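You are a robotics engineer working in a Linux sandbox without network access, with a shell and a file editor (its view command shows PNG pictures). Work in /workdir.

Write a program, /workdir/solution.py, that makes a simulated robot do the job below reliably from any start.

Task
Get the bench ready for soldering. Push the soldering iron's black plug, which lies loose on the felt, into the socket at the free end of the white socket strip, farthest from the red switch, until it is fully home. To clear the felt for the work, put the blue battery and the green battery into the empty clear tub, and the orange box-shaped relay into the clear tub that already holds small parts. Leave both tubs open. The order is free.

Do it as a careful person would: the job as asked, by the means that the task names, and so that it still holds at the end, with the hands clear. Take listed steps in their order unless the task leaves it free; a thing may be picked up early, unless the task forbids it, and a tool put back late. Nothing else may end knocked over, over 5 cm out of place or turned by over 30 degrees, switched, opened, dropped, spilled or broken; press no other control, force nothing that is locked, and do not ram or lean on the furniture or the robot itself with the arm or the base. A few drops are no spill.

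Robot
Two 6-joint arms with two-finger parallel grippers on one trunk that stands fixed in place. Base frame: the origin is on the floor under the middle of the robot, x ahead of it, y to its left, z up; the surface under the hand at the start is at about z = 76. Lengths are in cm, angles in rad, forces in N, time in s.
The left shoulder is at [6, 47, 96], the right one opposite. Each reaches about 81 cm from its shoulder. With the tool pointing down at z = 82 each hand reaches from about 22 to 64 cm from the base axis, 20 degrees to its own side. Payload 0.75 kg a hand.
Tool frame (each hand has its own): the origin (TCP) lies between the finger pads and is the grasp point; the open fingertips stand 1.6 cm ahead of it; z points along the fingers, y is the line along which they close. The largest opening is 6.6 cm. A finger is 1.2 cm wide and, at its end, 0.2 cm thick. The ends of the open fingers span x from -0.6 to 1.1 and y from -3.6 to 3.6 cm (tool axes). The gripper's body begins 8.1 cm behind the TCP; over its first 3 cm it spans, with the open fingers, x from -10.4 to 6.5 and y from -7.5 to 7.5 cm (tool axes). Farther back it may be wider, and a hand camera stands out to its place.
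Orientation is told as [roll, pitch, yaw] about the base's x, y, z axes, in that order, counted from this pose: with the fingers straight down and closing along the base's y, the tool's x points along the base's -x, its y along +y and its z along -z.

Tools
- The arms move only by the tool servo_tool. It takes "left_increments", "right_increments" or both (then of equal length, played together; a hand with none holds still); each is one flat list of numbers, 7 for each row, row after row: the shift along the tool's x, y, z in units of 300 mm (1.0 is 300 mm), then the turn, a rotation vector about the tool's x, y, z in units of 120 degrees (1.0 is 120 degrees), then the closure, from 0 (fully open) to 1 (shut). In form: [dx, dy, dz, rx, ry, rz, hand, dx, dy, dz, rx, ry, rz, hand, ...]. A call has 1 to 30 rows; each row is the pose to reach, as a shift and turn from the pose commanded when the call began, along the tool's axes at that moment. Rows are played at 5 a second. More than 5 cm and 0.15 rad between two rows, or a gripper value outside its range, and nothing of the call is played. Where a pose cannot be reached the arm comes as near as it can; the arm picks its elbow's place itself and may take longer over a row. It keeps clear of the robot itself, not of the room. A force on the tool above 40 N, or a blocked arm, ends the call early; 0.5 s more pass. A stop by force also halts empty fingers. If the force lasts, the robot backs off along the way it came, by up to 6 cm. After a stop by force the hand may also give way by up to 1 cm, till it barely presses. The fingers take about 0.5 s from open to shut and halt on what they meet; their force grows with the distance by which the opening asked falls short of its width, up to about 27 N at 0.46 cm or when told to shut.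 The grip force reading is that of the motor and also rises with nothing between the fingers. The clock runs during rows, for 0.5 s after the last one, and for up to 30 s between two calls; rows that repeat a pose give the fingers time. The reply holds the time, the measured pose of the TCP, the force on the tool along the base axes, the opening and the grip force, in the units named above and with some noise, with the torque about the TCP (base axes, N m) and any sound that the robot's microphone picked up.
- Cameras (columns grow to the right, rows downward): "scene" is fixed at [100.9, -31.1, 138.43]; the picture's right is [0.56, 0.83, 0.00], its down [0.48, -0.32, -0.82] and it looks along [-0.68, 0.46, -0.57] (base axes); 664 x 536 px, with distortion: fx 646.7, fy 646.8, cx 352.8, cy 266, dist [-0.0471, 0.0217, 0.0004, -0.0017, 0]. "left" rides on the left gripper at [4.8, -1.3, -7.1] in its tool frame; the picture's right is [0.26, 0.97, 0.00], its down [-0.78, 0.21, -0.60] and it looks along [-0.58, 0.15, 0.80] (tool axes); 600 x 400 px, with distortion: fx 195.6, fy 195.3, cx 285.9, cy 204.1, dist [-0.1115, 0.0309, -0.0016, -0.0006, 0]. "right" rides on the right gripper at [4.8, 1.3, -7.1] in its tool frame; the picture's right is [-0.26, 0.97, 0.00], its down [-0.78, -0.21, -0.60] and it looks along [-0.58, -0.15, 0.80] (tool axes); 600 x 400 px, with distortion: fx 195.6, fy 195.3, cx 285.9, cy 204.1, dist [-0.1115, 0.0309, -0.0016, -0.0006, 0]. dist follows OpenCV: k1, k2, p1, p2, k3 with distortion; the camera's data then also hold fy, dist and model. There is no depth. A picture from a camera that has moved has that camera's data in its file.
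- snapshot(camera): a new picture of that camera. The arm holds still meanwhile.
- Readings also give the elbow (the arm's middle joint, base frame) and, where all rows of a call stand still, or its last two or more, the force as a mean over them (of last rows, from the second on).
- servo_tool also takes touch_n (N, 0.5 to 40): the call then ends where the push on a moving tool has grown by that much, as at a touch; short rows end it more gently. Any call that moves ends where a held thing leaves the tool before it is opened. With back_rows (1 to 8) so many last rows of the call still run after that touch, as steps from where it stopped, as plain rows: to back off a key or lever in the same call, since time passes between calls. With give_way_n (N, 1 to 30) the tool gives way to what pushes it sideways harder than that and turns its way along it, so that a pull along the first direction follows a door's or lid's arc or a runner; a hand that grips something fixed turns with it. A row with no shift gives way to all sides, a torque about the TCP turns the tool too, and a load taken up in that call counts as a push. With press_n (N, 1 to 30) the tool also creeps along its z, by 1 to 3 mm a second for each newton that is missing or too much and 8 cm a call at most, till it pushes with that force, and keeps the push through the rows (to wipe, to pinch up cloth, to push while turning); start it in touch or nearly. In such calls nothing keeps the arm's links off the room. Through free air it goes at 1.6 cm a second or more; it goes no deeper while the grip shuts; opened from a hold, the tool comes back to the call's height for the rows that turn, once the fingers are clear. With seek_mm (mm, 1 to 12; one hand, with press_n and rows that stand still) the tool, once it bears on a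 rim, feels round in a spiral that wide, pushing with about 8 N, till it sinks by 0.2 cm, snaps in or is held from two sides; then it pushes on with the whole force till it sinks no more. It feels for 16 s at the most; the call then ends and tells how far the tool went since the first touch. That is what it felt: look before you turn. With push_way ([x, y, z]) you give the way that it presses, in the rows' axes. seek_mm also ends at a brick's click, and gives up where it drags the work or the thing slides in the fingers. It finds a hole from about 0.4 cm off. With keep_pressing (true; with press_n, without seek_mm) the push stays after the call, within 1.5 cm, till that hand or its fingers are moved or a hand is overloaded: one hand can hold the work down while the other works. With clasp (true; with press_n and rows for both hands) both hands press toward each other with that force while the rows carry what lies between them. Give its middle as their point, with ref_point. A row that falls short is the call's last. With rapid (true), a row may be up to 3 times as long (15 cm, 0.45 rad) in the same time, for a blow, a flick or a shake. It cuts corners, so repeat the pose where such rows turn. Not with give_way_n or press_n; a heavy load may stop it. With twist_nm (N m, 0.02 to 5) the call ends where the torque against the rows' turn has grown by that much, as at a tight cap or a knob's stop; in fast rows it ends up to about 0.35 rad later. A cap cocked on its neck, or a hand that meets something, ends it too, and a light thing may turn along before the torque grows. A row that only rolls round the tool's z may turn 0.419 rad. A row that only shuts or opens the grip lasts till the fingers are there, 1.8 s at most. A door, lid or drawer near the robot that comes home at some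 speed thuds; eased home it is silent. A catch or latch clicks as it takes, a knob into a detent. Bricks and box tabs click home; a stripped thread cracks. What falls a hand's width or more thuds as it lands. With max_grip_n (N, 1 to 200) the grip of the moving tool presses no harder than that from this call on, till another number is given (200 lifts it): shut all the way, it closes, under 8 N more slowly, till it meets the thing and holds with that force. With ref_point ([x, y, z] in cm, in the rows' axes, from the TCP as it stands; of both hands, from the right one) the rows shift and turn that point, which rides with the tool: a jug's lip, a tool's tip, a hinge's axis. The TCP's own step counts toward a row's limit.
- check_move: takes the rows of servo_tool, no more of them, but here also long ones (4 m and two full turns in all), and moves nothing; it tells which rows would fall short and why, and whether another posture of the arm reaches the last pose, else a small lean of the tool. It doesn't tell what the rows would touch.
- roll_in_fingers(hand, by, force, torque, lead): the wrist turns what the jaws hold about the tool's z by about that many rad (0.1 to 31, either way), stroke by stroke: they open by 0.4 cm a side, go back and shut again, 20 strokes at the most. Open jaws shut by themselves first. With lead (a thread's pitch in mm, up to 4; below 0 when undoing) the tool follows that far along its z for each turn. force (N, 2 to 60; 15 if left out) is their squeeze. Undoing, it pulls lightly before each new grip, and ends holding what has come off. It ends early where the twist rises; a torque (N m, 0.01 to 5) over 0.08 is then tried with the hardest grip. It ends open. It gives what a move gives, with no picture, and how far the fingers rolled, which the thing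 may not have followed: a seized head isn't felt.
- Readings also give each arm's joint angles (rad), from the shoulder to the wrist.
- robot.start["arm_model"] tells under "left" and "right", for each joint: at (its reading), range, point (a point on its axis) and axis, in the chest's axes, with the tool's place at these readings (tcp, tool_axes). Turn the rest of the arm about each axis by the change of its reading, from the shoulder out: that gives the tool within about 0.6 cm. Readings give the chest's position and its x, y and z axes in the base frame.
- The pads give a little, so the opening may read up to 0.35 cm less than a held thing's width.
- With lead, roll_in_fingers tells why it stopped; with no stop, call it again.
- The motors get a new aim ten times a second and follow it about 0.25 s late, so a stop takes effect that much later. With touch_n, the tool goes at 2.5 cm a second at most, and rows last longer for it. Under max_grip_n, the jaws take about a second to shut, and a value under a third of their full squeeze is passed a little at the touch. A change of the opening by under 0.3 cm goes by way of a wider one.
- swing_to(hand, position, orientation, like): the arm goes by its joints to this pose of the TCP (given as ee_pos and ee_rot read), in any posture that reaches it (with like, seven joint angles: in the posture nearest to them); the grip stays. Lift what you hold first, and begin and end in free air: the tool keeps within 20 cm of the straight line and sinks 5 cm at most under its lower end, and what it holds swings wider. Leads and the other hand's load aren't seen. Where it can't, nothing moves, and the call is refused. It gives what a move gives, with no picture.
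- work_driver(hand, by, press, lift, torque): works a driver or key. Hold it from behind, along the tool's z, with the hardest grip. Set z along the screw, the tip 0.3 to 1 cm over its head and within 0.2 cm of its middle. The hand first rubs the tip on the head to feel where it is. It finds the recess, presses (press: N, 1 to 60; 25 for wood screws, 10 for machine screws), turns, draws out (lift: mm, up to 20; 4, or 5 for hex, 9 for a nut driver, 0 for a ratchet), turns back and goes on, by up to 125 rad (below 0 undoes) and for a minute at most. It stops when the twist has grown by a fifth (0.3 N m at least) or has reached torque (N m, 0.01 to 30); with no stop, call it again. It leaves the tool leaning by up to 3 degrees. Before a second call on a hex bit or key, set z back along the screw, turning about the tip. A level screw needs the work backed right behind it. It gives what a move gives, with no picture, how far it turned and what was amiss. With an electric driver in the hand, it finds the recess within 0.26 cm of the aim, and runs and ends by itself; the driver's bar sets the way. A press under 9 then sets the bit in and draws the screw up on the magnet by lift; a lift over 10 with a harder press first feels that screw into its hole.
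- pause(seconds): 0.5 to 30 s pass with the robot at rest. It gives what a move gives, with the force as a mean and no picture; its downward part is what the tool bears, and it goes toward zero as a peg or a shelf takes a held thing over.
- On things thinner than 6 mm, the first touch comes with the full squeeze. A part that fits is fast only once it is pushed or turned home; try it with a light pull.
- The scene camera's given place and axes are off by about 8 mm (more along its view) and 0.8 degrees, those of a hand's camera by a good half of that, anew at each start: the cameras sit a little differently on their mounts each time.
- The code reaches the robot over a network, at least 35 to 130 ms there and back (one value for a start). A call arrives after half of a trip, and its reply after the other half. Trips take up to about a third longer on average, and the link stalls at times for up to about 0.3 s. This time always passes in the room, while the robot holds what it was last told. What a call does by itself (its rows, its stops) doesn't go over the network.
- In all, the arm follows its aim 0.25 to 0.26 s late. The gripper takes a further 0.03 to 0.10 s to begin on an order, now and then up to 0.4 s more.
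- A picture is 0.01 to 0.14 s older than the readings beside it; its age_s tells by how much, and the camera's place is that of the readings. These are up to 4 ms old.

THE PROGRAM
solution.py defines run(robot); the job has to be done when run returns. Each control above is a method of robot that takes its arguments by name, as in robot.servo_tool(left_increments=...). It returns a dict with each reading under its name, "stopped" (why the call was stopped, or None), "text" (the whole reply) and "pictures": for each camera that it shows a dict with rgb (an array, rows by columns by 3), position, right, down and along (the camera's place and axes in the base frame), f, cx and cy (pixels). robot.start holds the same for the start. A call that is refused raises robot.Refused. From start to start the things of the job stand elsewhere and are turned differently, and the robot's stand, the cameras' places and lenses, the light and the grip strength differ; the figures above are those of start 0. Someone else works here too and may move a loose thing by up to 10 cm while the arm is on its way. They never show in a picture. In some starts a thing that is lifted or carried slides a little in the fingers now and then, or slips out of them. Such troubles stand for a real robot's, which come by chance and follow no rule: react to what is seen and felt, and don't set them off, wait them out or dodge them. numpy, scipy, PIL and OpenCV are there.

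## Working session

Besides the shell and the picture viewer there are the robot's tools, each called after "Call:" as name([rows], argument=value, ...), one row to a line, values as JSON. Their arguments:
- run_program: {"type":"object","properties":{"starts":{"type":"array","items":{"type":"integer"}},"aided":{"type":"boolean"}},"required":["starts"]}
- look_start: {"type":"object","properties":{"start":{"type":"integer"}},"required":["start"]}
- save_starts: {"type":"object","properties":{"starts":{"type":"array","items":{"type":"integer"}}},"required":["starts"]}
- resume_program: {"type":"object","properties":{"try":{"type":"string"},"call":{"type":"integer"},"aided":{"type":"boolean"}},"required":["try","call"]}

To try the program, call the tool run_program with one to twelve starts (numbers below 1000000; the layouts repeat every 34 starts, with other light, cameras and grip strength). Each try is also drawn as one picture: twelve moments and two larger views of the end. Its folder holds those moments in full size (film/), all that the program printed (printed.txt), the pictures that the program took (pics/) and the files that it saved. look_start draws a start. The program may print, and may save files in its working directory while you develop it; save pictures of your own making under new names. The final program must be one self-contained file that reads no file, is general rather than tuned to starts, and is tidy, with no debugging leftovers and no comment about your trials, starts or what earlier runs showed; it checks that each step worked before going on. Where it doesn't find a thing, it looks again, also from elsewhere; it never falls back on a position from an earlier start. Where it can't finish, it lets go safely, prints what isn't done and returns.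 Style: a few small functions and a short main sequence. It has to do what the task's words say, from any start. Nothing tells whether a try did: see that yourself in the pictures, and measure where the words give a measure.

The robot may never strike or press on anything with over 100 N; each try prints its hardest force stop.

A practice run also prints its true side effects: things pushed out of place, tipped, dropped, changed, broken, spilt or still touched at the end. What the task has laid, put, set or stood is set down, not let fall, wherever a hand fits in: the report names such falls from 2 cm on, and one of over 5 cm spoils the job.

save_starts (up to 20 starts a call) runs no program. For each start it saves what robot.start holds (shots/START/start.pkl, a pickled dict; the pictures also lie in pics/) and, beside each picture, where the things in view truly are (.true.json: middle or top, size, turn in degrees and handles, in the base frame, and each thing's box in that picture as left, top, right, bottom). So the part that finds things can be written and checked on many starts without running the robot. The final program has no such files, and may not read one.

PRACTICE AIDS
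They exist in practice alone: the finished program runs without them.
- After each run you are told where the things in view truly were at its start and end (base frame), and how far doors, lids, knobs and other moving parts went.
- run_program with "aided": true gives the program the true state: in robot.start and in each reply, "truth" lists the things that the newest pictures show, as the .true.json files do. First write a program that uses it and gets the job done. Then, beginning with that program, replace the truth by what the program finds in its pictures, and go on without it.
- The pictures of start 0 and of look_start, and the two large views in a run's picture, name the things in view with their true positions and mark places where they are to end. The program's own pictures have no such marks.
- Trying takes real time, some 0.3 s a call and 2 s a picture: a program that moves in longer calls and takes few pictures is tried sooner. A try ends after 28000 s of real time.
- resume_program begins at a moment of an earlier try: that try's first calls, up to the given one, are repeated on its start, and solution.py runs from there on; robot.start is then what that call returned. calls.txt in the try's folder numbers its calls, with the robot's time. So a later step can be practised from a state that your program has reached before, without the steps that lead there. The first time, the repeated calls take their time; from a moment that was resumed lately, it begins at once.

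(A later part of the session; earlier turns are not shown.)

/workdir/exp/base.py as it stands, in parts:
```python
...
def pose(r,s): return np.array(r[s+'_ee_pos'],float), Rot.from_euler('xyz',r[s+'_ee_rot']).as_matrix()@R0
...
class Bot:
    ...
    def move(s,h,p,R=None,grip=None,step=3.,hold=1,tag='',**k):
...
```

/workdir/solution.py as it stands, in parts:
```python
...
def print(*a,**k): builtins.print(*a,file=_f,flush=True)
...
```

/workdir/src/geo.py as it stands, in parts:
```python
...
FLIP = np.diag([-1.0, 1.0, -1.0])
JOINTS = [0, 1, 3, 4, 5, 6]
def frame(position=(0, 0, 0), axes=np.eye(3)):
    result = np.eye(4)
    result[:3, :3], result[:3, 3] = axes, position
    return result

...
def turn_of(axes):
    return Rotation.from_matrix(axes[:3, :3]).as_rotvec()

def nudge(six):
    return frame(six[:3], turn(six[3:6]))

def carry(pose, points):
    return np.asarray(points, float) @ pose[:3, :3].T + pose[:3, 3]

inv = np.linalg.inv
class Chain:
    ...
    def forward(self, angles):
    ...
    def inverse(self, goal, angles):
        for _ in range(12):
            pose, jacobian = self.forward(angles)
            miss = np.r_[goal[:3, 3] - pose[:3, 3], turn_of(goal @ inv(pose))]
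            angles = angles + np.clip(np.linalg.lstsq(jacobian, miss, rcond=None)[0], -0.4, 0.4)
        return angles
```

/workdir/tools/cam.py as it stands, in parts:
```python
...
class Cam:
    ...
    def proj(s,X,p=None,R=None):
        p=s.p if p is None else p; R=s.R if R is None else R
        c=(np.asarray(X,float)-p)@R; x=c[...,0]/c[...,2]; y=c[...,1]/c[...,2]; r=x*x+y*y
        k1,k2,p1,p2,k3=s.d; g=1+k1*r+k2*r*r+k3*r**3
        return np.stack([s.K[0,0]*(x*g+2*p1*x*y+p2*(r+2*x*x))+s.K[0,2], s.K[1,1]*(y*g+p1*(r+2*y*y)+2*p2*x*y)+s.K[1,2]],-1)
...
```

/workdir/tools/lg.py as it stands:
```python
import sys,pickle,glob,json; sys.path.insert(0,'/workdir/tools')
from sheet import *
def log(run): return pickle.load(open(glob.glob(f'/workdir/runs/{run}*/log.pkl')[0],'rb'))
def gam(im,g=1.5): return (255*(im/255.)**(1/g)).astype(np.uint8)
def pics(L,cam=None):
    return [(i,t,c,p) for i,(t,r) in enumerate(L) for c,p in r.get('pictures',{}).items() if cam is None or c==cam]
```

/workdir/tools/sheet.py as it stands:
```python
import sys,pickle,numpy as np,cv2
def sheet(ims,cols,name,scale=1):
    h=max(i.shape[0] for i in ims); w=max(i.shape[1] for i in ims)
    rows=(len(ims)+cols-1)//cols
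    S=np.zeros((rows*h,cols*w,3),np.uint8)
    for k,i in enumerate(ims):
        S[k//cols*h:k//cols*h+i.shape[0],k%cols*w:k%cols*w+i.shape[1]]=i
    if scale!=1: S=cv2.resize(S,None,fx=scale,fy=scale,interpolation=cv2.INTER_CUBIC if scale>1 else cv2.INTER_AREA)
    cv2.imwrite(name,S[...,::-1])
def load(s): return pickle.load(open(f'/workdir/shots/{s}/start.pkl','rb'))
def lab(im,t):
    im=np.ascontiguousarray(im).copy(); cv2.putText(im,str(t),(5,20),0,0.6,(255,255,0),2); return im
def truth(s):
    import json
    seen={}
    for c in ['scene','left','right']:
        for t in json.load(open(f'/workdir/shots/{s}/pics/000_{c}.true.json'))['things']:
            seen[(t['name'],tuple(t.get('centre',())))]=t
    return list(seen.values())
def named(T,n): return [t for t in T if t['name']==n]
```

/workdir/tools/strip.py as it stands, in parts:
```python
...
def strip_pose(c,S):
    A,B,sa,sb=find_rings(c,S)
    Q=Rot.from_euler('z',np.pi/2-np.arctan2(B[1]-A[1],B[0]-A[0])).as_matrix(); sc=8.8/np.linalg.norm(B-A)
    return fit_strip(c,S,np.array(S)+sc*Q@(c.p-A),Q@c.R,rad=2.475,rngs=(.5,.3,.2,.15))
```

```bash
cd /workdir; cat > exp/e8.py <<'E'
import pickle
def run(robot):
    rng=np.random.default_rng(2); out=[]
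    def meas(r,h): return frame(r[h+'_ee_pos'],Rotation.from_euler('xyz',r[h+'_ee_rot']).as_matrix()@FLIP)
    def ori(az,l): return Rotation.from_euler('ZY',[az,-l],degrees=True).as_matrix()@FLIP
    cmd={h:meas(robot.start,h) for h in ('left','right')}; last={'r':robot.start}
    def send(h,G,tag,hold=1):
        d=inv(cmd[h])@G; w=turn_of(d); n=int(max(np.linalg.norm(d[:3,3])/3,np.linalg.norm(w)/.12))+1
        rows=[[*(d[:3,3]*f/30),*(w*f/np.radians(120)),0] for f in list(np.arange(1,n+1)/n)+[1]*hold]
        r=robot.servo_tool(**{h+'_increments':[float(x) for x in np.ravel(rows)]}); cmd[h]=G; last['r']=r
        out.append((h,tag,G,dict(r)))
        if r['stopped'] or 'commanded' in r['text']: print(tag,r['text'][:300])
    send('right',frame([28,-42,106],ori(0,0)),'park')
    for h,sg in (('left',1),('right',-1)):
        ch=Chain(robot.start,h); k=0
        while k<(40 if sg>0 else 25):
            P=rng.uniform([32,-5,87],[66,30,100])*[1,sg,1]; R=ori(sg*rng.uniform(-80,30),rng.uniform(0,40))
            if np.linalg.norm(P-20*R[:,2]-[6,47*sg,96])>56: continue
            send(h,frame(P,R),'big',hold=2); k+=1
        if sg>0:
            send(h,frame([65,19,90],ori(-27,33)),'big'); q=ch.inverse(cmd[h],np.array(last['r'][h+'_joint angles'])[JOINTS])
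            for j in range(6):
                st=np.radians([.2,.5,.5,.3,.4,.3][j])
                for s in [2]*3+[-1]*10+[1]*4:
                    q[j]+=s*st; send(h,ch.forward(q)[0],'j%d'%j)
            send(h,frame([45,25,100],ori(-25,10)),'park'); send(h,frame([28,35,106],ori(0,0)),'park')
    pickle.dump((robot.start,out),open('log.pkl','wb'))
E
cat src/geo.py exp/e8.py > solution.py
```

```text
(no output)
```

Call:
run_program(starts=[35,36])

```text
start 35: the program ran to its end; ended at 282 s after 171 calls; force stops 0; side effects: none; picture: runs/010_start35/film.png
truly, at the start (base frame, cm): soldering iron plug middle [60.4, 9.8, 78.1], turned 125.0 degrees; socket middle [65.0, 19.0, 79.6], turned 90.0 degrees; penlight battery middle [35.0, -1.8, 76.7], turned -132.0 degrees; lidded spare tub middle [43.3, 24.2, 78.7], turned -150.0 degrees; penlight battery middle [54.9, 14.0, 76.7], turned -98.0 degrees; orange power relay middle [53.1, -24.5, 77.0], turned -100.0 degrees; clear parts tub middle [49.0, -11.0, 78.8], turned 90.0 degrees; small yellow transformer middle [46.4, -10.2, 77.0], turned 55.0 degrees; dark green capacitor middle [47.1, -8.5, 77.0], turned 90.0 degrees; blue relay middle [49.1, -11.1, 78.3], turned -128.0 degrees; pale yellow disc capacitor middle [48.5, -8.9, 77.6], turned 109.0 degrees; black capacitor middle [47.3, -13.3, 77.0], turned -145.0 degrees; dark purple capacitor middle [48.1, -10.8, 77.0], turned 140.0 degrees; long black capacitor middle [49.9, -11.5, 77.0], turned 142.0 degrees; black transistor middle [49.0, -13.8, 76.6], turned 140.0 degrees; eight-pin chip middle [51.9, -10.2, 76.6], turned 110.0 degrees
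truly, at the end (base frame, cm): soldering iron plug middle [60.4, 9.8, 78.1], turned 125.0 degrees; socket middle [65.0, 19.0, 79.6], turned 90.0 degrees; penlight battery middle [35.0, -1.8, 76.7], turned -132.0 degrees; lidded spare tub middle [43.3, 24.2, 78.7], turned -150.0 degrees; penlight battery middle [54.9, 14.0, 76.7], turned -98.0 degrees; orange power relay middle [53.1, -24.5, 77.0], turned -100.0 degrees; clear parts tub middle [49.0, -11.0, 78.8], turned 90.0 degrees; dark green capacitor middle [47.1, -8.5, 77.0], turned 90.0 degrees; small yellow transformer middle [46.4, -10.2, 77.0], turned 55.0 degrees; pale yellow disc capacitor middle [48.5, -8.9, 77.6], turned 109.0 degrees; blue relay middle [49.1, -11.1, 78.3], turned -128.0 degrees; dark purple capacitor middle [48.1, -10.8, 77.0], turned 140.0 degrees; black capacitor middle [47.3, -13.3, 77.0], turned -145.0 degrees; long black capacitor middle [49.9, -11.5, 77.0], turned 142.0 degrees; black transistor middle [49.0, -13.8, 76.6], turned 140.0 degrees; eight-pin chip middle [51.9, -10.2, 76.6], turned 110.0 degrees
truly, parts that move: fume fan vanes turns from 0 (shut) to 180 (open) degrees: -0 at the start, -0 to -0 on the way, -0 at the end; fume fan speed dial turns from 0 (shut) to 120 (open) degrees: 0 at the start, 0 to 0 on the way, 0 at the end; multimeter dial turns from 0 (shut) to 180 (open) degrees: 0 at the start, 0 to 0 on the way, 0 at the end; tweezers leg turns from 0 (shut) to 5 (open) degrees: -0 at the start, -0 to -0 on the way, -0 at the end; brass wool slides from 0 (shut) to 14 (open) mm: -0 at the start, -0 to -0 on the way, -0 at the end

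start 36: the program ran to its end; ended at 279 s after 171 calls; force stops 0; side effects: none; picture: runs/010_start36/film.png
truly, at the start (base frame, cm): soldering iron plug middle [51.7, 0.7, 78.1], turned 35.0 degrees; socket middle [65.0, 14.0, 79.6], turned 90.0 degrees; penlight battery middle [34.2, 9.8, 76.7], turned 0.0 degrees; lidded spare tub middle [34.5, 21.2, 78.7], turned 117.0 degrees; penlight battery middle [56.2, 16.6, 76.7], turned -157.0 degrees; orange power relay middle [30.5, -31.3, 77.0], turned -86.0 degrees; clear parts tub middle [49.0, -16.0, 78.8], turned 90.0 degrees; small yellow transformer middle [46.4, -15.2, 77.0], turned 55.0 degrees; dark green capacitor middle [47.1, -13.5, 77.0], turned 90.0 degrees; blue relay middle [49.1, -16.1, 78.3], turned -128.0 degrees; pale yellow disc capacitor middle [48.5, -13.9, 77.6], turned 109.0 degrees; black capacitor middle [47.3, -18.3, 77.0], turned -145.0 degrees; dark purple capacitor middle [48.1, -15.8, 77.0], turned 140.0 degrees; dark grey inductor middle [48.7, -13.8, 76.9], turned 90.0 degrees; long black capacitor middle [49.9, -16.5, 77.0], turned 142.0 degrees; red film capacitor middle [50.1, -13.1, 76.7], turned 160.0 degrees
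truly, at the end (base frame, cm): soldering iron plug middle [51.7, 0.7, 78.1], turned 35.0 degrees; socket middle [65.0, 14.0, 79.6], turned 90.0 degrees; penlight battery middle [34.2, 9.8, 76.7], turned 0.0 degrees; lidded spare tub middle [40.4, 14.9, 78.7], turned 120.0 degrees; penlight battery middle [56.2, 16.6, 76.7], turned -157.0 degrees; orange power relay middle [30.5, -31.3, 77.0], turned -86.0 degrees; clear parts tub middle [49.0, -16.0, 78.8], turned 90.0 degrees; dark green capacitor middle [47.1, -13.5, 77.0], turned 90.0 degrees; small yellow transformer middle [46.4, -15.2, 77.0], turned 55.0 degrees; pale yellow disc capacitor middle [48.5, -13.9, 77.6], turned 109.0 degrees; dark grey inductor middle [48.7, -13.8, 76.9], turned 90.0 degrees; red film capacitor middle [50.1, -13.1, 76.7], turned 160.0 degrees; dark purple capacitor middle [48.1, -15.8, 77.0], turned 140.0 degrees; blue relay middle [49.1, -16.1, 78.3], turned -128.0 degrees; black capacitor middle [47.3, -18.3, 77.0], turned -145.0 degrees; long black capacitor middle [49.9, -16.5, 77.0], turned 142.0 degrees
truly, parts that move: tweezers leg turns from 0 (shut) to 5 (open) degrees: -0 at the start, -0 to -0 on the way, -0 at the end; bench mains switch turns from -12 (shut) to 12 (open) degrees: -12 at the start, -12 to -12 on the way, -12 at the end; fume fan vanes turns from 0 (shut) to 180 (open) degrees: -0 at the start, -0 to -0 on the way, -0 at the end; fume fan speed dial turns from 0 (shut) to 120 (open) degrees: 0 at the start, 0 to 0 on the way, 0 at the end; multimeter dial turns from 0 (shut) to 180 (open) degrees: 0 at the start, 0 to 0 on the way, 0 at the end; second right parts cabinet drawer slides from 0 (shut) to 125 (open) mm: 0 at the start, 0 to 0 on the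 way, 0 at the end; third right parts cabinet drawer slides from 0 (shut) to 125 (open) mm: 0 at the start, 0 to 0 on the way, 0 at the end; top right parts cabinet drawer slides from 0 (shut) to 125 (open) mm: 0 at the start, 0 to 0 on the way, 0 at the end
```

```bash
cd /workdir; cat > tools/fric.py <<'E'
import sys,os; sys.path[:0]=['/workdir/tools','/workdir/src']
from lg import *; from geo import *
np.set_printoptions(precision=2,suppress=True,linewidth=190)
def meas(r,h): return frame(r[h+'_ee_pos'],Rotation.from_euler('xyz',r[h+'_ee_rot']).as_matrix()@FLIP)
for run in ('010_start35','010_start36'):
  st,out=log(run)
  for h in ('left','right'):
    ch=Chain(st,h); q0=np.array(st[h+'_joint angles'])[JOINTS]; D=[]
    for hh,t,G,r in out:
        if hh!=h: continue
        q=np.array(r[h+'_joint angles'])[JOINTS]; m=meas(r,h); qm=ch.inverse(m,q); qc=ch.inverse(G,q); J=ch.forward(qm)[1]
        tau=J.T@np.r_[np.array(r[h+'_ft_force'])/100,r[h+'_torque']]
        D.append((t,qm,qc,qm-q0,tau,J,G)); q0=qm
    B=[d for d in D if d[0]=='big']
    print(run,h)
    # unknown initial offset: true cmd = E @ G
    def res(x,full=False):
        out=[]
        for t,qm,qc,dq,tau,J,G in B:
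            dl=np.linalg.solve(J,np.r_[x[:3]+np.cross(x[3:6],G[:3,3]-[30,0,105]),x[3:6]])
            lag=np.degrees(qc+dl-qm); s=np.clip(dq/.1,-1,1); g=J[2]/50
            e=lag-x[6:12]*s-x[12:18]*g
            out.append(np.where(abs(dq)>.06,e,0))
        return np.array(out) if full else np.ravel(out)
    s=least_squares(res,np.zeros(18),loss='soft_l1',f_scale=.2); print(' E',s.x[:3],np.degrees(s.x[3:6]),'\n band',s.x[6:12],'sag',s.x[12:],'\n rms',res(s.x,1).std(0), 'taus',np.mean([abs(d[4]) for d in B],0))
    if h=='left':
      for j in range(6):
        Z=[d for d in D if d[0]=='j%d'%j]; print(j,'lag',np.degrees([d[2][j]-d[1][j] for d in Z]),'\n  tau',np.array([d[4][j] for d in Z]))
E
python tools/fric.py
```

```text
010_start35 left
 E [-0.03  0.05  0.97] [-0.88 -0.73  0.03] 
 band [0.13 1.16 0.45 0.12 0.13 0.17] sag [ 2111.62     1.31     0.29     0.49     0.88 -2555.77] 
 rms [0.08 0.35 0.29 0.2  0.18 0.23] taus [0.82 1.39 4.98 0.23 3.19 0.03]
0 lag [ 0.24  0.34  0.16 -0.02 -0.02  0.06 -0.02 -0.11 -0.06 -0.15 -0.08 -0.2  -0.1   0.1   0.11  0.21  0.11] 
  tau [-0.14  0.    0.09  0.09  0.43  0.16  0.42  0.12  0.36  0.08  0.43  0.14  0.82 -0.82 -0.63 -0.27  0.09]
1 lag [ 0.47  0.33  0.17 -0.36 -0.81 -1.32 -1.89 -2.29 -2.46 -2.37 -2.18 -2.36 -2.43 -1.9  -1.32 -0.84 -0.33] 
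  tau [-3.57 -1.54  1.37 -0.6  -1.46 -0.7   1.12  1.92  1.6   3.55  1.65  0.25  1.26  0.28  1.2   2.23  0.39]
2 lag [ 0.63  0.33  0.89  0.13 -0.31 -0.44 -0.43 -0.17 -0.35 -0.48 -0.   -0.01 -0.09  0.17  0.58  0.55  0.73] 
  tau [-3.61 -4.01 -3.62  0.59  2.57  3.71  4.89  3.62  5.67  5.74 -1.22  6.29  2.21 -3.86 -0.24 -2.45 -1.76]
3 lag [-0.63 -0.8  -0.68 -0.99 -1.15 -0.52 -0.82 -1.02 -0.53 -0.86 -0.69 -0.77 -0.88 -0.4  -0.52 -0.11 -0.79] 
  tau [-0.02  0.02 -0.13 -0.13  0.22 -0.04 -0.09  0.16 -0.14 -0.02 -0.01  0.09 -0.1   0.12 -0.07 -0.19 -0.01]
4 lag [-0.11 -0.14 -0.27 -0.26 -0.57 -0.87 -0.65 -0.81 -0.74 -0.39 -0.29 -0.72 -0.64 -0.15 -0.02  0.08  0.08] 
  tau [ 1.56  1.25  1.5   0.14  2.41  2.23  2.17  1.6   3.13  0.47 -0.96  2.22  0.93 -1.68  0.64 -2.08  0.3 ]
5 lag [ 0.73  1.1   0.4   0.18  0.2  -0.11 -0.    0.19 -0.11 -0.06  0.21  0.45  0.15  0.45  0.24  0.54  0.41] 
  tau [-0.05 -0.05 -0.04 -0.07  0.04  0.05  0.08  0.1   0.05 -0.01 -0.08  0.01  0.02  0.02  0.07  0.02 -0.06]
010_start35 right
 E [-0.17 -0.12  1.12] [ 1.07 -0.76  0.01] 
 band [0.24 0.94 0.5  0.15 0.16 0.18] sag [    0.       1.3      0.29     0.66    -0.15 -1363.99] 
 rms [0.08 0.44 0.25 0.14 0.22 0.17] taus [0.64 1.84 4.4  0.28 2.54 0.05]
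010_start36 left
 E [-0.06  0.1   1.08] [-0.99 -0.72 -0.06] 
 band [0.18 1.14 0.66 0.09 0.31 0.15] sag [-593.55    1.33    0.71    1.7    -1.39  786.84] 
 rms [0.19 0.44 0.4  0.23 0.28 0.33] taus [0.95 1.44 5.   0.25 3.18 0.04]
0 lag [ 0.26  0.28  0.22 -0.03 -0.02  0.06  0.06  0.   -0.01 -0.03 -0.11 -0.1  -0.21  0.08  0.27  0.29  0.25] 
  tau [-0.5  -0.36  0.06 -0.21  0.29  0.67  0.06  0.12  0.84  0.96  0.42  1.01 -0.37  0.41 -0.01 -1.15 -0.28]
1 lag [ 0.07  0.17  0.29 -0.27 -0.71 -1.22 -1.74 -2.17 -2.61 -2.1  -2.5  -2.67 -2.55 -2.08 -1.5  -0.95 -0.48] 
  tau [-1.44 -1.45 -3.44 -2.39 -2.49  1.44  1.49  2.96  1.72 -0.81  3.85  3.82  4.48  4.    2.36 -1.51 -2.24]
2 lag [ 0.49  0.62  0.56  0.02  0.16  0.4   0.28  0.21  0.47  0.78  0.24 -0.33  0.22  0.62  0.56  0.86  0.63] 
  tau [-3.71  1.06 -3.96  6.26  3.38  1.65  3.46  1.52  4.72  6.49  5.74 -0.09 -0.82 -2.11 -3.63 -3.66 -3.9 ]
3 lag [-1.37 -0.73 -0.97 -0.84 -1.32 -1.11 -0.7  -0.99 -1.41 -1.01 -1.31 -1.26 -1.04 -0.73 -0.87 -1.01 -0.7 ] 
  tau [-0.13 -0.09 -0.25 -0.01 -0.01  0.11 -0.03 -0.11  0.12  0.08  0.02  0.12  0.03 -0.01  0.04 -0.13  0.03]
4 lag [ 0.45 -0.08 -0.64 -0.66 -0.45 -0.65 -0.51 -0.49 -0.8  -0.03 -0.64 -0.93 -0.17  0.29  0.43  0.15 -0.12] 
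  tau [-1.21  0.38  3.22  1.74 -0.01  0.88 -1.31  0.13  0.1  -1.01  2.48  3.01 -2.55 -2.31 -1.37  0.63  2.37]
5 lag [ 0.75  0.62  0.48  0.18  0.64  0.34  0.23 -0.07 -0.07 -0.38 -0.1   0.44  0.14  0.63  0.75  0.69  0.68] 
  tau [-0.07  0.06 -0.09  0.05 -0.05 -0.01  0.1   0.05  0.12  0.09  0.09 -0.05 -0.02 -0.08 -0.04  0.03 -0.13]
010_start36 right
 E [0.06 0.07 0.94] [ 1.1  -0.7  -0.11] 
 band [0.17 0.92 0.44 0.03 0.16 0.3 ] sag [    0.       0.95     1.04     1.96     1.55 -5995.61] 
 rms [0.2  0.46 0.44 0.19 0.29 0.35] taus [0.61 1.66 4.42 0.24 2.53 0.03]
```

```bash
cd /workdir
python - <<'E'
import sys; sys.path[:0]=['tools','src']
from lg import *; from geo import *
np.set_printoptions(precision=4,suppress=True,linewidth=170)
L=log('009_start39')
def meas(r,h): return frame(r[h+'_ee_pos'],Rotation.from_euler('xyz',r[h+'_ee_rot']).as_matrix()@FLIP)
print({k:v for k,v in L[3][1].items() if k not in('pictures','truth')})
print({k:v for k,v in L[3][1]['pictures']['left'].items() if k!='rgb'})
for h in ('left','right'):
  M=[]
  for i,t,c,p in pics(L,h):
    r=L[max(i-1,0)][1]; C=frame(p['position'],np.array([p['right'],p['down'],p['along']]).T); m=inv(meas(r,h))@C; M.append(np.r_[m[:3,3],turn_of(m)])
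  M=np.array(M); print(h,M[0],M.mean(0),M.std(0))
for s in (0,5,9,20):
  st=load(s); p=st['pictures']['left']; C=frame(p['position'],np.array([p['right'],p['down'],p['along']]).T); m=inv(meas(st,'left'))@C; print(np.r_[m[:3,3],turn_of(m)],p['f'],p['cx'],p['cy'],p['dist'])
E
```

```text
{'stopped': None, 'text': 'taken', 'taken': ''}
{'position': array([ 34.57,  20.69, 107.97]), 'right': array([-0.2562,  0.9664,  0.0226]), 'down': array([0.8229, 0.2058, 0.5297]), 'along': array([ 0.5072,  0.1543, -0.8479]), 'f': 195.6, 'cx': 285.9, 'cy': 204.1, 'fy': 195.3, 'dist': array([-0.1115,  0.0309, -0.0016, -0.0006,  0.    ]), 'model': 'radial', 'age_s': 0.053}
left [ 4.9751 -1.1995 -7.2141 -0.5452 -0.4175  1.2651] [ 4.8697 -1.251  -7.2607 -0.544  -0.4187  1.2657] [0.0563 0.1037 0.0375 0.0012 0.0011 0.0006]
right [ 4.9229  1.2787 -7.1186 -0.4491 -0.5821  1.7613] [ 4.8568  1.3067 -7.1418 -0.4488 -0.5825  1.7605] [0.0613 0.0683 0.0259 0.0008 0.001  0.0007]
[ 4.8804 -1.1297 -7.1941 -0.5403 -0.4197  1.2648] 195.6 285.9 204.1 [-0.1115  0.0309 -0.0016 -0.0006  0.    ]
[ 4.6903 -1.4198 -7.1775 -0.5446 -0.4176  1.2656] 195.6 285.9 204.1 [-0.1115  0.0309 -0.0016 -0.0006  0.    ]
[ 4.9423 -1.3448 -7.2282 -0.5441 -0.4182  1.2635] 195.6 285.9 204.1 [-0.1115  0.0309 -0.0016 -0.0006  0.    ]
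[ 4.7305 -1.3707 -7.2126 -0.5408 -0.4181  1.265 ] 195.6 285.9 204.1 [-0.1115  0.0309 -0.0016 -0.0006  0.    ]
```

```bash
cd /workdir; python - <<'E'
import sys; sys.path[:0]=['tools','src']
from lg import *; from geo import *
np.set_printoptions(precision=2,suppress=True,linewidth=170)
def meas(r,h): return frame(r[h+'_ee_pos'],Rotation.from_euler('xyz',r[h+'_ee_rot']).as_matrix()@FLIP)
def six(m): return np.r_[m[:3,3],np.degrees(turn_of(m))]
for run in ('008_start8','008_start10','009_start39'):
  L=log(run); h='left'; ch=Chain(L[0][1],h); A=[];B=[];Cc=[];T=[]
  for i,t,c,p in pics(L,h):
    r=L[max(i-1,0)][1]; C=frame(p['position'],np.array([p['right'],p['down'],p['along']]).T); F=ch.forward(np.array(r[h+'_joint angles'])[JOINTS])[0]; m=meas(r,h)
    A.append(six(inv(m)@C)); B.append(six(inv(F)@C)); Cc.append(six(inv(F)@m)); T.append(t)
  A,B,Cc=map(np.array,(A,B,Cc))
  print(run,'\n cam in read',A.mean(0),A.std(0),'\n cam in fk',B.mean(0),B.std(0),'\n read in fk',Cc.mean(0),Cc.std(0))
  g=[k for k,t in enumerate(T) if t.endswith('grip')]
  if g: print(np.c_[A[g,:3],B[g,:3],Cc[g]])
E
```

```text
008_start8 
 cam in read [  4.69  -1.13  -7.15 -31.13 -23.94  72.45] [0.04 0.03 0.05 0.04 0.04 0.03] 
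 cam in fk [  4.67  -1.12  -7.15 -31.13 -23.96  72.47] [0.05 0.04 0.06 0.04 0.05 0.06] 
 read in fk [-0.03  0.    0.    0.   -0.01  0.02] [0.03 0.03 0.03 0.05 0.06 0.06]
[[ 4.68 -1.17 -7.21  4.66 -1.12 -7.2  -0.02  0.04  0.01  0.06  0.05  0.  ]
 [ 4.69 -1.16 -7.21  4.66 -1.16 -7.18 -0.02 -0.01  0.03  0.01  0.08  0.07]
 [ 4.68 -1.14 -7.16  4.66 -1.13 -7.19 -0.01  0.01 -0.02  0.02  0.06 -0.03]
 [ 4.67 -1.14 -7.16  4.66 -1.17 -7.2  -0.02 -0.03 -0.04 -0.05 -0.05  0.05]
 [ 4.68 -1.14 -7.16  4.66 -1.17 -7.27 -0.02 -0.04 -0.11  0.1   0.01  0.05]
 [ 4.71 -1.14 -7.2   4.68 -1.13 -7.2  -0.03  0.01  0.   -0.06  0.05  0.06]
 [ 4.71 -1.15 -7.2   4.68 -1.12 -7.23 -0.03  0.02 -0.03  0.01  0.02  0.07]]
008_start10 
 cam in read [  4.63  -1.34  -7.11 -31.09 -24.05  72.46] [0.03 0.06 0.05 0.05 0.04 0.04] 
 cam in fk [  4.64  -1.34  -7.11 -31.11 -24.05  72.48] [0.04 0.06 0.05 0.05 0.06 0.06] 
 read in fk [ 0.01  0.   -0.   -0.02 -0.    0.02] [0.04 0.04 0.03 0.05 0.06 0.06]
[[ 4.68 -1.38 -7.2   4.7  -1.42 -7.21  0.01 -0.03 -0.02 -0.08 -0.1  -0.03]
 [ 4.68 -1.34 -7.21  4.69 -1.38 -7.22  0.01 -0.04 -0.01  0.04  0.05 -0.05]
 [ 4.67 -1.38 -7.23  4.65 -1.33 -7.17 -0.03  0.05  0.05 -0.02 -0.08 -0.  ]
 [ 4.68 -1.37 -7.22  4.7  -1.43 -7.23  0.01 -0.06 -0.02 -0.04 -0.09  0.1 ]
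 [ 4.66 -1.4  -7.2   4.71 -1.43 -7.18  0.06 -0.03  0.03 -0.07  0.07  0.08]
 [ 4.65 -1.43 -7.21  4.72 -1.44 -7.21  0.07 -0.03  0.    0.03  0.07  0.07]
 [ 4.68 -1.4  -7.19  4.69 -1.39 -7.13 -0.    0.02  0.06 -0.07 -0.05 -0.03]]
009_start39 
 cam in read [  4.87  -1.25  -7.26 -31.17 -23.99  72.52] [0.06 0.1  0.04 0.07 0.06 0.03] 
 cam in fk [  4.86  -1.24  -7.25 -31.18 -23.97  72.51] [0.07 0.11 0.05 0.06 0.08 0.06] 
 read in fk [-0.01  0.01  0.02 -0.01  0.   -0.01] [0.04 0.03 0.04 0.06 0.07 0.06]
```

```bash
cd /workdir; cat > tools/ba.py <<'E'
import sys,time; sys.path[:0]=['/workdir/tools','/workdir/src']
from lg import *; from geo import *
import strip as ST
np.set_printoptions(precision=2,suppress=True,linewidth=190)
def meas(r,h): return frame(r[h+'_ee_pos'],Rotation.from_euler('xyz',r[h+'_ee_rot']).as_matrix()@FLIP)
def six(m): return np.r_[m[:3,3],np.degrees(turn_of(m))]
class A:
    def __init__(s,st,h):
        s.ch=Chain(st,h); p=st['pictures'][h]; s.mount=inv(meas(st,h))@frame(p['position'],Rotation.from_matrix(np.array([p['right'],p['down'],p['along']]).T).as_matrix())
    def tool(s,q,x): return frame((0,0,x[12]))@s.ch.forward(q+x[:6])[0]
    def cam(s,q,x): return s.tool(q,x)@s.mount@nudge(x[6:12])
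PRI=np.array([.02,.015,.015,.04,.03,.03]+[.3]*3+[.008]*3+[.15])
def views(L,h,tag):
    a=A(L[0][1],h); V=[]
    for i,t,c,p in pics(L,h):
        if t.endswith(tag):
            r=L[i-1][1]; c=ST.Cam(p); c.q=a.ch.inverse(meas(r,h),np.array(r[h+'_joint angles'])[JOINTS]); V.append(c)
    return a,V
def ringcal(L):
    a,V=views(L,'left','cal'); S=np.array(named(L[0][1]['truth'],'socket')[0]['centre'][:2]+[80]); D=[]
    for c in V:
        try: p,R,e,n,k=ST.strip_pose(c,S)
        except Exception: continue
        if e<.15 and k>90: D.append((c.q,frame(p,R)))
    def res(x):
        o=[]
        for q,C in D:
            E=a.cam(q,x)@inv(C); o+= [(carry(E,S+[0,4,0])-S-[0,4,0]-[x[13],x[14],0])/.03,turn_of(E)/.002]
        return np.r_[np.concatenate(o),x[:13]/PRI,x[13:]/.15]
    s=least_squares(res,np.zeros(15),loss='soft_l1'); return s.x,len(D),np.std(s.fun[:-15])
def top(c,C,box,z,res):
    X,Y=np.meshgrid(np.arange(box[0],box[1],res),np.arange(box[2],box[3],res),indexing='ij')
    P=np.stack([X,Y,np.full_like(X,z)],-1); d=(P-C[:3,3])@C[:3,:3]; ok=d[...,2]>.4*np.linalg.norm(d,axis=-1)
    uv=np.where(ok[...,None],c.proj(P,C[:3,3],C[:3,:3]),-9).astype(np.float32)
    return cv2.remap(c.rgb,uv[...,0],uv[...,1],cv2.INTER_CUBIC),uv
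def felt(im):
    f=cv2.GaussianBlur(im.astype(np.float32),(0,0),1.5); r,g,b=f[...,0],f[...,1],f[...,2]
    return (r>1.25*g)&(r>45)&(b<1.12*g)&(b>.7*g)
if __name__=='__main__':
  for run in ('009_start34','009_start39','009_start46'):
    L=log(run); x,n,e=ringcal(L); print(run,n,round(e,2),np.degrees(x[:6]),x[6:9],np.degrees(x[9:12]),x[12:])
    pickle.dump(x,open(f'/workdir/view/ring_{run}.pkl','wb'))
  a,V=views(L,'left','survey'); ims=[]
  for c in V[0:12:2]:
    im,uv=top(c,a.cam(c.q,x),(26,66,-15,35),76,.1); m=felt(im); g=np.log(im[...,0]+10.).astype(np.float32); m=cv2.erode(m.astype(np.uint8),np.ones((5,5))).astype(np.float32)
    B=lambda s:cv2.GaussianBlur(g*m,(0,0),s)/(cv2.GaussianBlur(m,(0,0),s)+1e-6)
    hp=(B(1.5)-B(8))*m; ims.append(np.clip(128+hp*1200,0,255).astype(np.uint8)[...,None].repeat(3,2))
  sheet(ims,3,'/workdir/view/a.png')
E
python tools/ba.py
```

```text
009_start34 12 0.67 [-0.09 -0.27  0.2   0.31 -1.47  1.36] [ 0.27  0.03 -0.53] [ 0.15  0.01 -0.15] [-0.09  0.53 -0.02]
009_start39 12 0.64 [-0.88 -0.06 -0.31  2.52  1.03  1.51] [0.26 0.16 0.36] [ 0.09  0.13 -0.06] [-0.15 -0.07 -0.09]
009_start46 12 0.63 [ 0.09 -0.17  0.07 -0.43  1.28  2.76] [-0.13 -0.64 -0.06] [-0.5   0.36  0.12] [-0.16 -0.38  0.11]
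```

View /workdir/view/a.png

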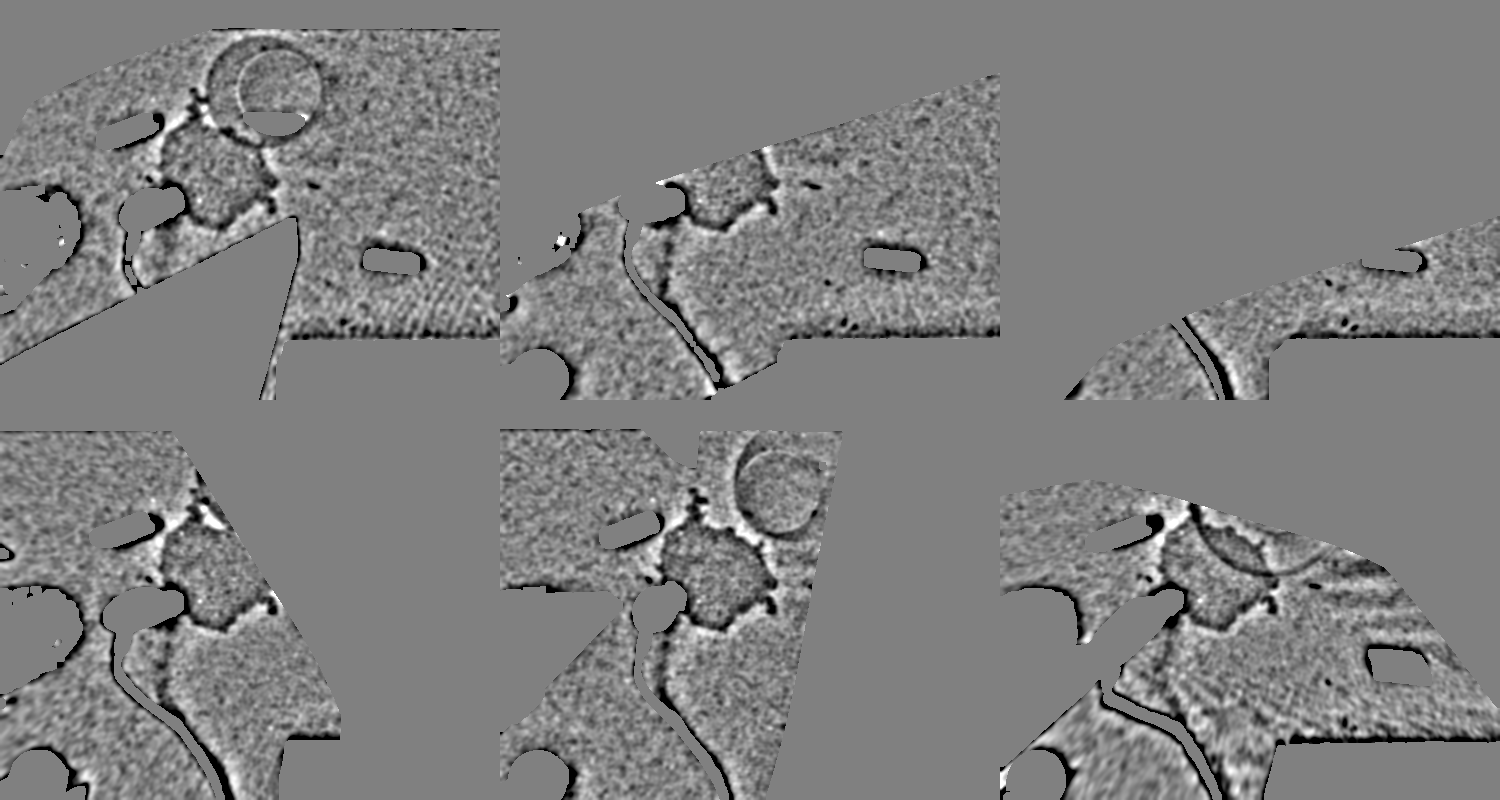

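```bash
cd /workdir; cat > tools/ba2.py <<'E'
from ba import *
import itertools
def grain(c,C,box,res):
    im,uv=top(c,C,box,76,res); f=cv2.GaussianBlur(im.astype(np.float32),(0,0),1); r,g,b=f[...,0],f[...,1],f[...,2]
    m=(r>1.25*g)&(r>45)&(b<1.1*g)&(b>.7*g)
    m=cv2.erode(m.astype(np.uint8),np.ones((5,5))).astype(np.float32); g=np.log(im[...,0]+10.).astype(np.float32)
    B=lambda s:cv2.GaussianBlur(g*m,(0,0),s)/(cv2.GaussianBlur(m,(0,0),s)+1e-6)
    return np.clip(B(1)-B(5),-.08,.08)*m,m,uv
def matches(V,Cs,box,res,reach,half=14,thr=.6):
    G=[grain(c,C,box,res) for c,C in zip(V,Cs)]; out=[]; w=half+reach
    G=[(np.pad(g,w),np.pad(cv2.blur(m,(2*half+1,)*2)*m>.7,w)) for g,m,uv in G]
    for i,j in itertools.combinations(range(len(V)),2):
        a,b=G[i][0],G[j][0]
        cs=cv2.goodFeaturesToTrack(a,40,.02,half*.8,mask=(G[i][1]&G[j][1]).astype(np.uint8),blockSize=9)
        if cs is None: continue
        for v,u in cs[:,0].astype(int):
            s=cv2.matchTemplate(b[u-w:u+w+1,v-w:v+w+1],a[u-half:u+half+1,v-half:v+half+1],cv2.TM_CCOEFF_NORMED)
            p,q=np.unravel_index(s.argmax(),s.shape)
            if s[p,q]<thr or not(0<p<2*reach and 0<q<2*reach): continue
            n=s[p-1:p+2,q-1:q+2]; H=np.array([[n[0,1]+n[2,1]-2*n[1,1],(n[2,2]+n[0,0]-n[0,2]-n[2,0])/4],[0,n[1,0]+n[1,2]-2*n[1,1]]]); H[1,0]=H[0,1]
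            if np.linalg.eigvalsh(H)[1]>-.02: continue
            d=-np.linalg.solve(H,[(n[2,1]-n[0,1])/2,(n[1,2]-n[1,0])/2])+[p-reach,q-reach]
            X=np.array([box[0]+(u-w)*res,box[2]+(v-w)*res,76]); Y=X+[*(d*res),0]
            out.append([i,j,*carry(inv(Cs[i]),X),*carry(inv(Cs[j]),Y),s[p,q]])
    return np.array(out)
def calib(a,V,box,verbose=False,stages=((.3,22,.5),(.2,8,.15),(.12,4,.05))):
    x=np.zeros(13)
    for res,reach,sig in stages:
        M=matches(V,[a.cam(c.q,x) for c in V],box,res,reach); I=M[:,:2].astype(int)
        def f(x):
            Cs=np.array([a.cam(c.q,x) for c in V]); hit=[]
            for k in (0,1):
                C=Cs[I[:,k]]; d=np.einsum('nij,nj->ni',C[:,:3,:3],M[:,2+3*k:5+3*k]); hit.append(C[:,:2,3]+d[:,:2]*((76-C[:,2,3])/d[:,2])[:,None])
            return (hit[0]-hit[1]).ravel()/sig
        for it in range(12):
            r=f(x); J=np.array([(f(x+e*1e-4)-r)/1e-4 for e in np.eye(13)]).T
            e=np.hypot(r[::2],r[1::2]); w=np.repeat(1/(1+(e/max(1,4-it*.5))**2),2)*.3
            x=x-np.linalg.solve(J.T@(J*w[:,None])+np.diag(PRI**-2),J.T@(w*r)+x/PRI**2)
        if verbose: print('  ',len(M),'inl',(e<2).sum(),'med %.3f'%(np.median(e)*sig),np.degrees(x[:6]),x[6:9],np.degrees(x[9:12]),x[12:])
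    return x
def ori(az,l): return Rotation.from_euler('ZY',[az,-l],degrees=True).as_matrix()@FLIP
def compare(a,x,x0):
    o=[]
    for P,az,l in (((35,0,77),0,0),((55,15,77),40,25),((50,3,79),-70,35),((65,19,82),-27,33)):
        q=a.ch.inverse(frame(P,ori(az,l)),np.array([.7,.6,1.2,0,1.2,.7])); x1=x.copy(); x1[0]=x0[0]
        E=a.tool(q,x1)@inv(a.tool(q,x0)); o.append(np.r_[carry(E,P)-P,np.degrees(turn_of(E))])
    return np.abs(o).max(0),x[6:9]-x0[6:9],np.degrees(x[9:12]-x0[9:12])
if __name__=='__main__':
  for run in ('009_start34','009_start39','009_start46'):
    L=log(run); x0=pickle.load(open(f'/workdir/view/ring_{run}.pkl','rb'))[:13]
    a,V=views(L,'left','survey'); t=time.time(); x=calib(a,V,(28,75,-20,45),True); print(run,'%.1fs'%(time.time()-t),*compare(a,x,x0))
    for sub in ([0,1,2,3,6,7,10,12],[2,3,6,7,8,10,11,12]): print('  sub',*compare(a,calib(a,[V[k] for k in sub],(28,75,-20,45)),x0))
    a,V=views(L,'right','survey'); x=calib(a,V,(28,75,-50,15),True)
E
python tools/ba2.py
```

```text
   903 inl 778 med 0.413 [-0.   -0.14  0.79  0.29 -1.77  0.75] [ 0.1  -0.07 -0.52] [-0.12 -0.04 -0.12] [-0.03]
   1697 inl 1184 med 0.142 [ 0.   -0.09  0.12  0.3  -1.44  1.26] [ 0.22  0.04 -0.52] [ 0.09  0.01 -0.16] [-0.02]
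   1829 inl 1418 med 0.058 [ 0.   -0.14  0.06  0.3  -1.37  1.31] [ 0.24  0.07 -0.55] [ 0.13  0.01 -0.17] [-0.06]
009_start34 3.4s [0.01 0.02 0.05 0.09 0.07 0.09] [-0.04  0.04 -0.02] [-0.02 -0.   -0.02]
  sub [0.02 0.02 0.04 0.11 0.07 0.08] [-0.04 -0.   -0.01] [-0.03  0.03 -0.  ]
  sub [0.03 0.04 0.01 0.1  0.06 0.19] [-0.06  0.02 -0.02] [-0.02 -0.   -0.01]
   806 inl 764 med 0.135 [ 0.    0.25 -0.43  0.24 -2.15  0.72] [ 0.11 -0.11 -0.63] [0.21 0.06 0.09] [-0.06]
   1950 inl 1851 med 0.066 [-0.    0.19 -0.61  0.24 -2.05  0.65] [ 0.1  -0.11 -0.7 ] [0.13 0.08 0.1 ] [-0.22]
   2420 inl 2041 med 0.045 [-0.    0.19 -0.71  0.22 -2.01  0.65] [ 0.09 -0.11 -0.72] [0.1  0.09 0.11] [-0.24]
   1116 inl 1048 med 0.145 [ 0.    0.09 -0.28  2.47  1.07  1.57] [0.22 0.18 0.29] [ 0.11  0.23 -0.03] [-0.06]
   2127 inl 1971 med 0.075 [ 0.    0.04 -0.28  2.48  1.13  1.58] [0.23 0.24 0.28] [ 0.18  0.21 -0.04] [-0.07]
   2542 inl 2016 med 0.052 [ 0.    0.09 -0.29  2.47  1.14  1.58] [0.23 0.23 0.28] [ 0.15  0.22 -0.03] [-0.]
009_start39 3.4s [0.08 0.09 0.06 0.26 0.26 0.09] [-0.03  0.07 -0.09] [0.06 0.09 0.03]
  sub [0.09 0.11 0.13 0.33 0.29 0.08] [-0.05  0.16 -0.14] [0.13 0.13 0.05]
  sub [0.06 0.08 0.07 0.26 0.23 0.06] [-0.04  0.08 -0.13] [0.01 0.09 0.03]
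   1217 inl 1196 med 0.126 [ 0.    0.12 -0.39 -0.57  0.91  0.58] [-0.25  0.44  0.53] [ 0.29 -0.24 -0.06] [-0.09]
   2014 inl 1882 med 0.071 [ 0.    0.21 -0.55 -0.56  1.04  0.58] [-0.27  0.47  0.52] [ 0.28 -0.23 -0.05] [-0.1]
   2377 inl 1967 med 0.047 [-0.    0.3  -0.64 -0.57  1.06  0.55] [-0.28  0.45  0.5 ] [ 0.22 -0.22 -0.04] [-0.06]
   1018 inl 971 med 0.170 [ 0.    0.44 -0.51 -0.5   1.51  2.77] [-0.08 -0.54 -0.04] [-0.28  0.3  -0.  ] [0.03]
   1782 inl 1663 med 0.111 [ 0.    0.42 -0.44 -0.47  1.49  2.83] [-0.12 -0.59 -0.04] [-0.36  0.36  0.05] [0.1]
   2051 inl 1234 med 0.079 [ 0.01  0.4  -0.31 -0.48  1.44  2.84] [-0.13 -0.59 -0.04] [-0.36  0.36  0.05] [0.17]
009_start46 4.3s [0.02 0.05 0.09 0.31 0.31 0.12] [-0.    0.05  0.02] [ 0.13  0.   -0.07]
  sub [0.05 0.07 0.06 0.35 0.37 0.15] [-0.   -0.    0.01] [ 0.06  0.04 -0.04]
  sub [0.04 0.06 0.13 0.31 0.24 0.24] [-0.02  0.05 -0.02] [ 0.07 -0.05 -0.08]
   801 inl 697 med 0.230 [ 0.    0.36 -0.14  3.94 -1.13  4.11] [-0.11 -0.04  0.44] [ 0.07 -0.1   0.32] [0.08]
   1985 inl 1810 med 0.082 [ 0.    0.22 -0.04  3.98 -1.27  4.22] [-0.15 -0.18  0.51] [-0.06 -0.13  0.32] [0.18]
   2263 inl 1813 med 0.051 [ 0.    0.24 -0.03  3.99 -1.29  4.21] [-0.15 -0.2   0.5 ] [-0.11 -0.13  0.32] [0.22]
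```

```bash
cd /workdir
cat > tools/carve.py <<'E'
from ba2 import *
g=np.mgrid[-3.5:4:.1,-1:6:.1,-8:2.5:.1]; P=np.moveaxis(g,0,-1).reshape(-1,3); cnt=np.zeros(len(P)); 
keep=[]
for run in ('008_start8','008_start10','008_start3','008_start21'):
    L=log(run); x,n,e=ringcal(L); a=A(L[0][1],'left'); C=a.mount@nudge(x[6:12]); keep.append((C,[(p,L[i-1][1]['left_width']) for i,t,c,p in pics(L,'left') if t.endswith('grip')]))
    for k,(i,t,c,p) in enumerate(pics(L,'left')):
        if not (t.endswith('grip') or k%6==0): continue
        w=L[max(i-1,0)][1]['left_width']; c=ST.Cam(p); f=p['rgb'].astype(float); bg=((f[...,0]>1.5*f[...,1])&(f[...,0]>85))|(f.min(2)>130); bg=cv2.erode(bg.astype(np.uint8),np.ones((3,3)))
        for sg in (1,-1):
            Q=P*[1,sg,1]+[0,sg*w/2,0]; d=carry(inv(C),Q); ok=d[:,2]>.4*np.linalg.norm(d,axis=1); uv=np.round(c.proj(Q[ok],C[:3,3],C[:3,:3])).astype(int)
            ins=(uv[:,0]>=0)&(uv[:,0]<600)&(uv[:,1]>=0)&(uv[:,1]<400); idx=np.where(ok)[0][ins]; cnt[idx]+=bg[uv[ins,1],uv[ins,0]]
pickle.dump(keep,open('/workdir/view/grip.pkl','wb'))
O=(cnt<=2).reshape(g.shape[1:])
ims=[]
for z in (1.5,1.2,.8,0,-1,-2,-3,-4,-5,-6):
    k=int(round((z+8)/.1)); im=cv2.resize(O[:,:,k].astype(np.uint8)*200,None,fx=4,fy=4,interpolation=0)[...,None].repeat(3,2)
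    im[20::40]=(0,90,0); im[:,::40]=(0,90,0); im[140]=(255,0,0); im[:,40]=(255,0,0); ims.append(lab(im,z))
sheet(ims,5,'/workdir/view/a.png')
E
python tools/carve.py
```

```text
(no output)
```

View /workdir/view/a.png

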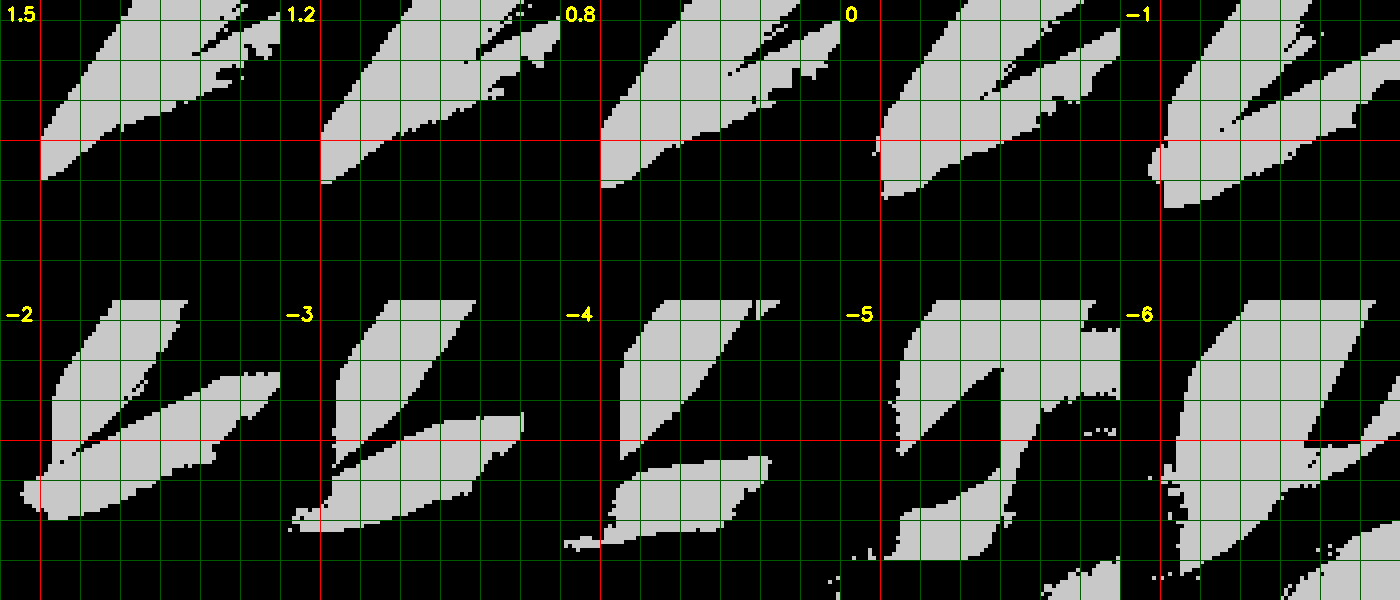

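```bash
cd /workdir; cat > tools/fing.py <<'E'
from ba2 import *
from scipy.optimize import minimize
keep=pickle.load(open('/workdir/view/grip.pkl','rb'))
def parts(x):
    A=[[x[0],0,1.6],[-.6,0,1.6],[x[0],.2,1.6],[-.6,.2,1.6],[x[1],x[9],-5.5],[-1.2,x[9],-5.5],[x[2],x[3],-3.5],[-x[4],x[3],-3.5]]
    B=[[x[5],x[10],x[6]],[-x[7],x[8],x[11]],[x[5],x[8],x[11]],[x[12],x[8],-6.9],[x[12],x[10],-6.9],[-x[7],x[8],-7.5],[-1.2,x[10],-7.5],[-1.2,x[10],x[6]]]
    return np.array(A),np.array(B)
def mask(c,C,w,x,N):
    m=np.zeros(N.shape[:2],bool)
    for H in parts(x):
        for sg in (1,-1):
            d=carry(inv(C),(H+[0,w/2,0])*[1,sg,1]); n=(d[:,:2]/np.maximum(d[:,2:],.2)).astype(np.float32)
            h=cv2.convexHull(n)[:,0]; e=np.roll(h,-1,0)-h
            m|=((N[...,None,0]-h[:,0])*e[:,1]-(N[...,None,1]-h[:,1])*e[:,0]<=0).all(-1)
    return m
D=[]
for C,Ps in keep:
    for p,w in Ps[:6]:
        c=ST.Cam(p); f=p['rgb'].astype(float); bg=((f[...,0]>1.5*f[...,1])&(f[...,0]>70))|(f.min(2)>135)
        uv=np.stack(np.meshgrid(np.arange(0,600,4.),np.arange(0,400,4.)),-1); N=(c.ray(uv.reshape(-1,2))@c.R)[:,:2].reshape(100,150,2).astype(np.float32)
        dark=(f.max(2)<100)&~bg
        D.append((c,C,w,bg[::4,::4],dark[::4,::4],N))
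def cost(x):
    t=0
    for c,C,w,bg,dark,N in D[::2]:
        m=mask(c,C,w,x,N); t+=(m&bg)[:75].sum()*.3+(~m&dark)[33:75].sum()
    return t
x=np.array([.6,1.2,1.1,2.2,1.1,1.2,-4.5,1.2,3.,0,0.3,-3.5,1.5]); b=cost(x); rng=np.random.default_rng(0)
for it in range(1500):
    y=x+rng.normal(size=13)*.2*(rng.random(13)<.2); c=cost(y)+20*abs(y-x).sum()*0
    if c<b: x,b=y,c
print(x,b)
ims=[]
for c,C,w,bg,dark,N in [D[k] for k in (0,3,5,6,14,22)]:
    uv=np.stack(np.meshgrid(np.arange(600.),np.arange(400.)),-1); N=(c.ray(uv.reshape(-1,2))@c.R)[:,:2].reshape(400,600,2).astype(np.float32)
    m=mask(c,C,w,x,N); im=gam(c.rgb); im[m&~ndimage.binary_erosion(m)]=(0,255,0); ims.append(im)
sheet(ims,3,'/workdir/view/a.png')
E
time python tools/fing.py
```

```text
[ 0.86  0.37  2.03  2.18  1.08  2.27 -4.12  2.34  3.3   0.09  0.36 -3.8   3.28] 4890.299999999999
real	0m51.185s
user	0m51.100s
sys	0m0.248s
```

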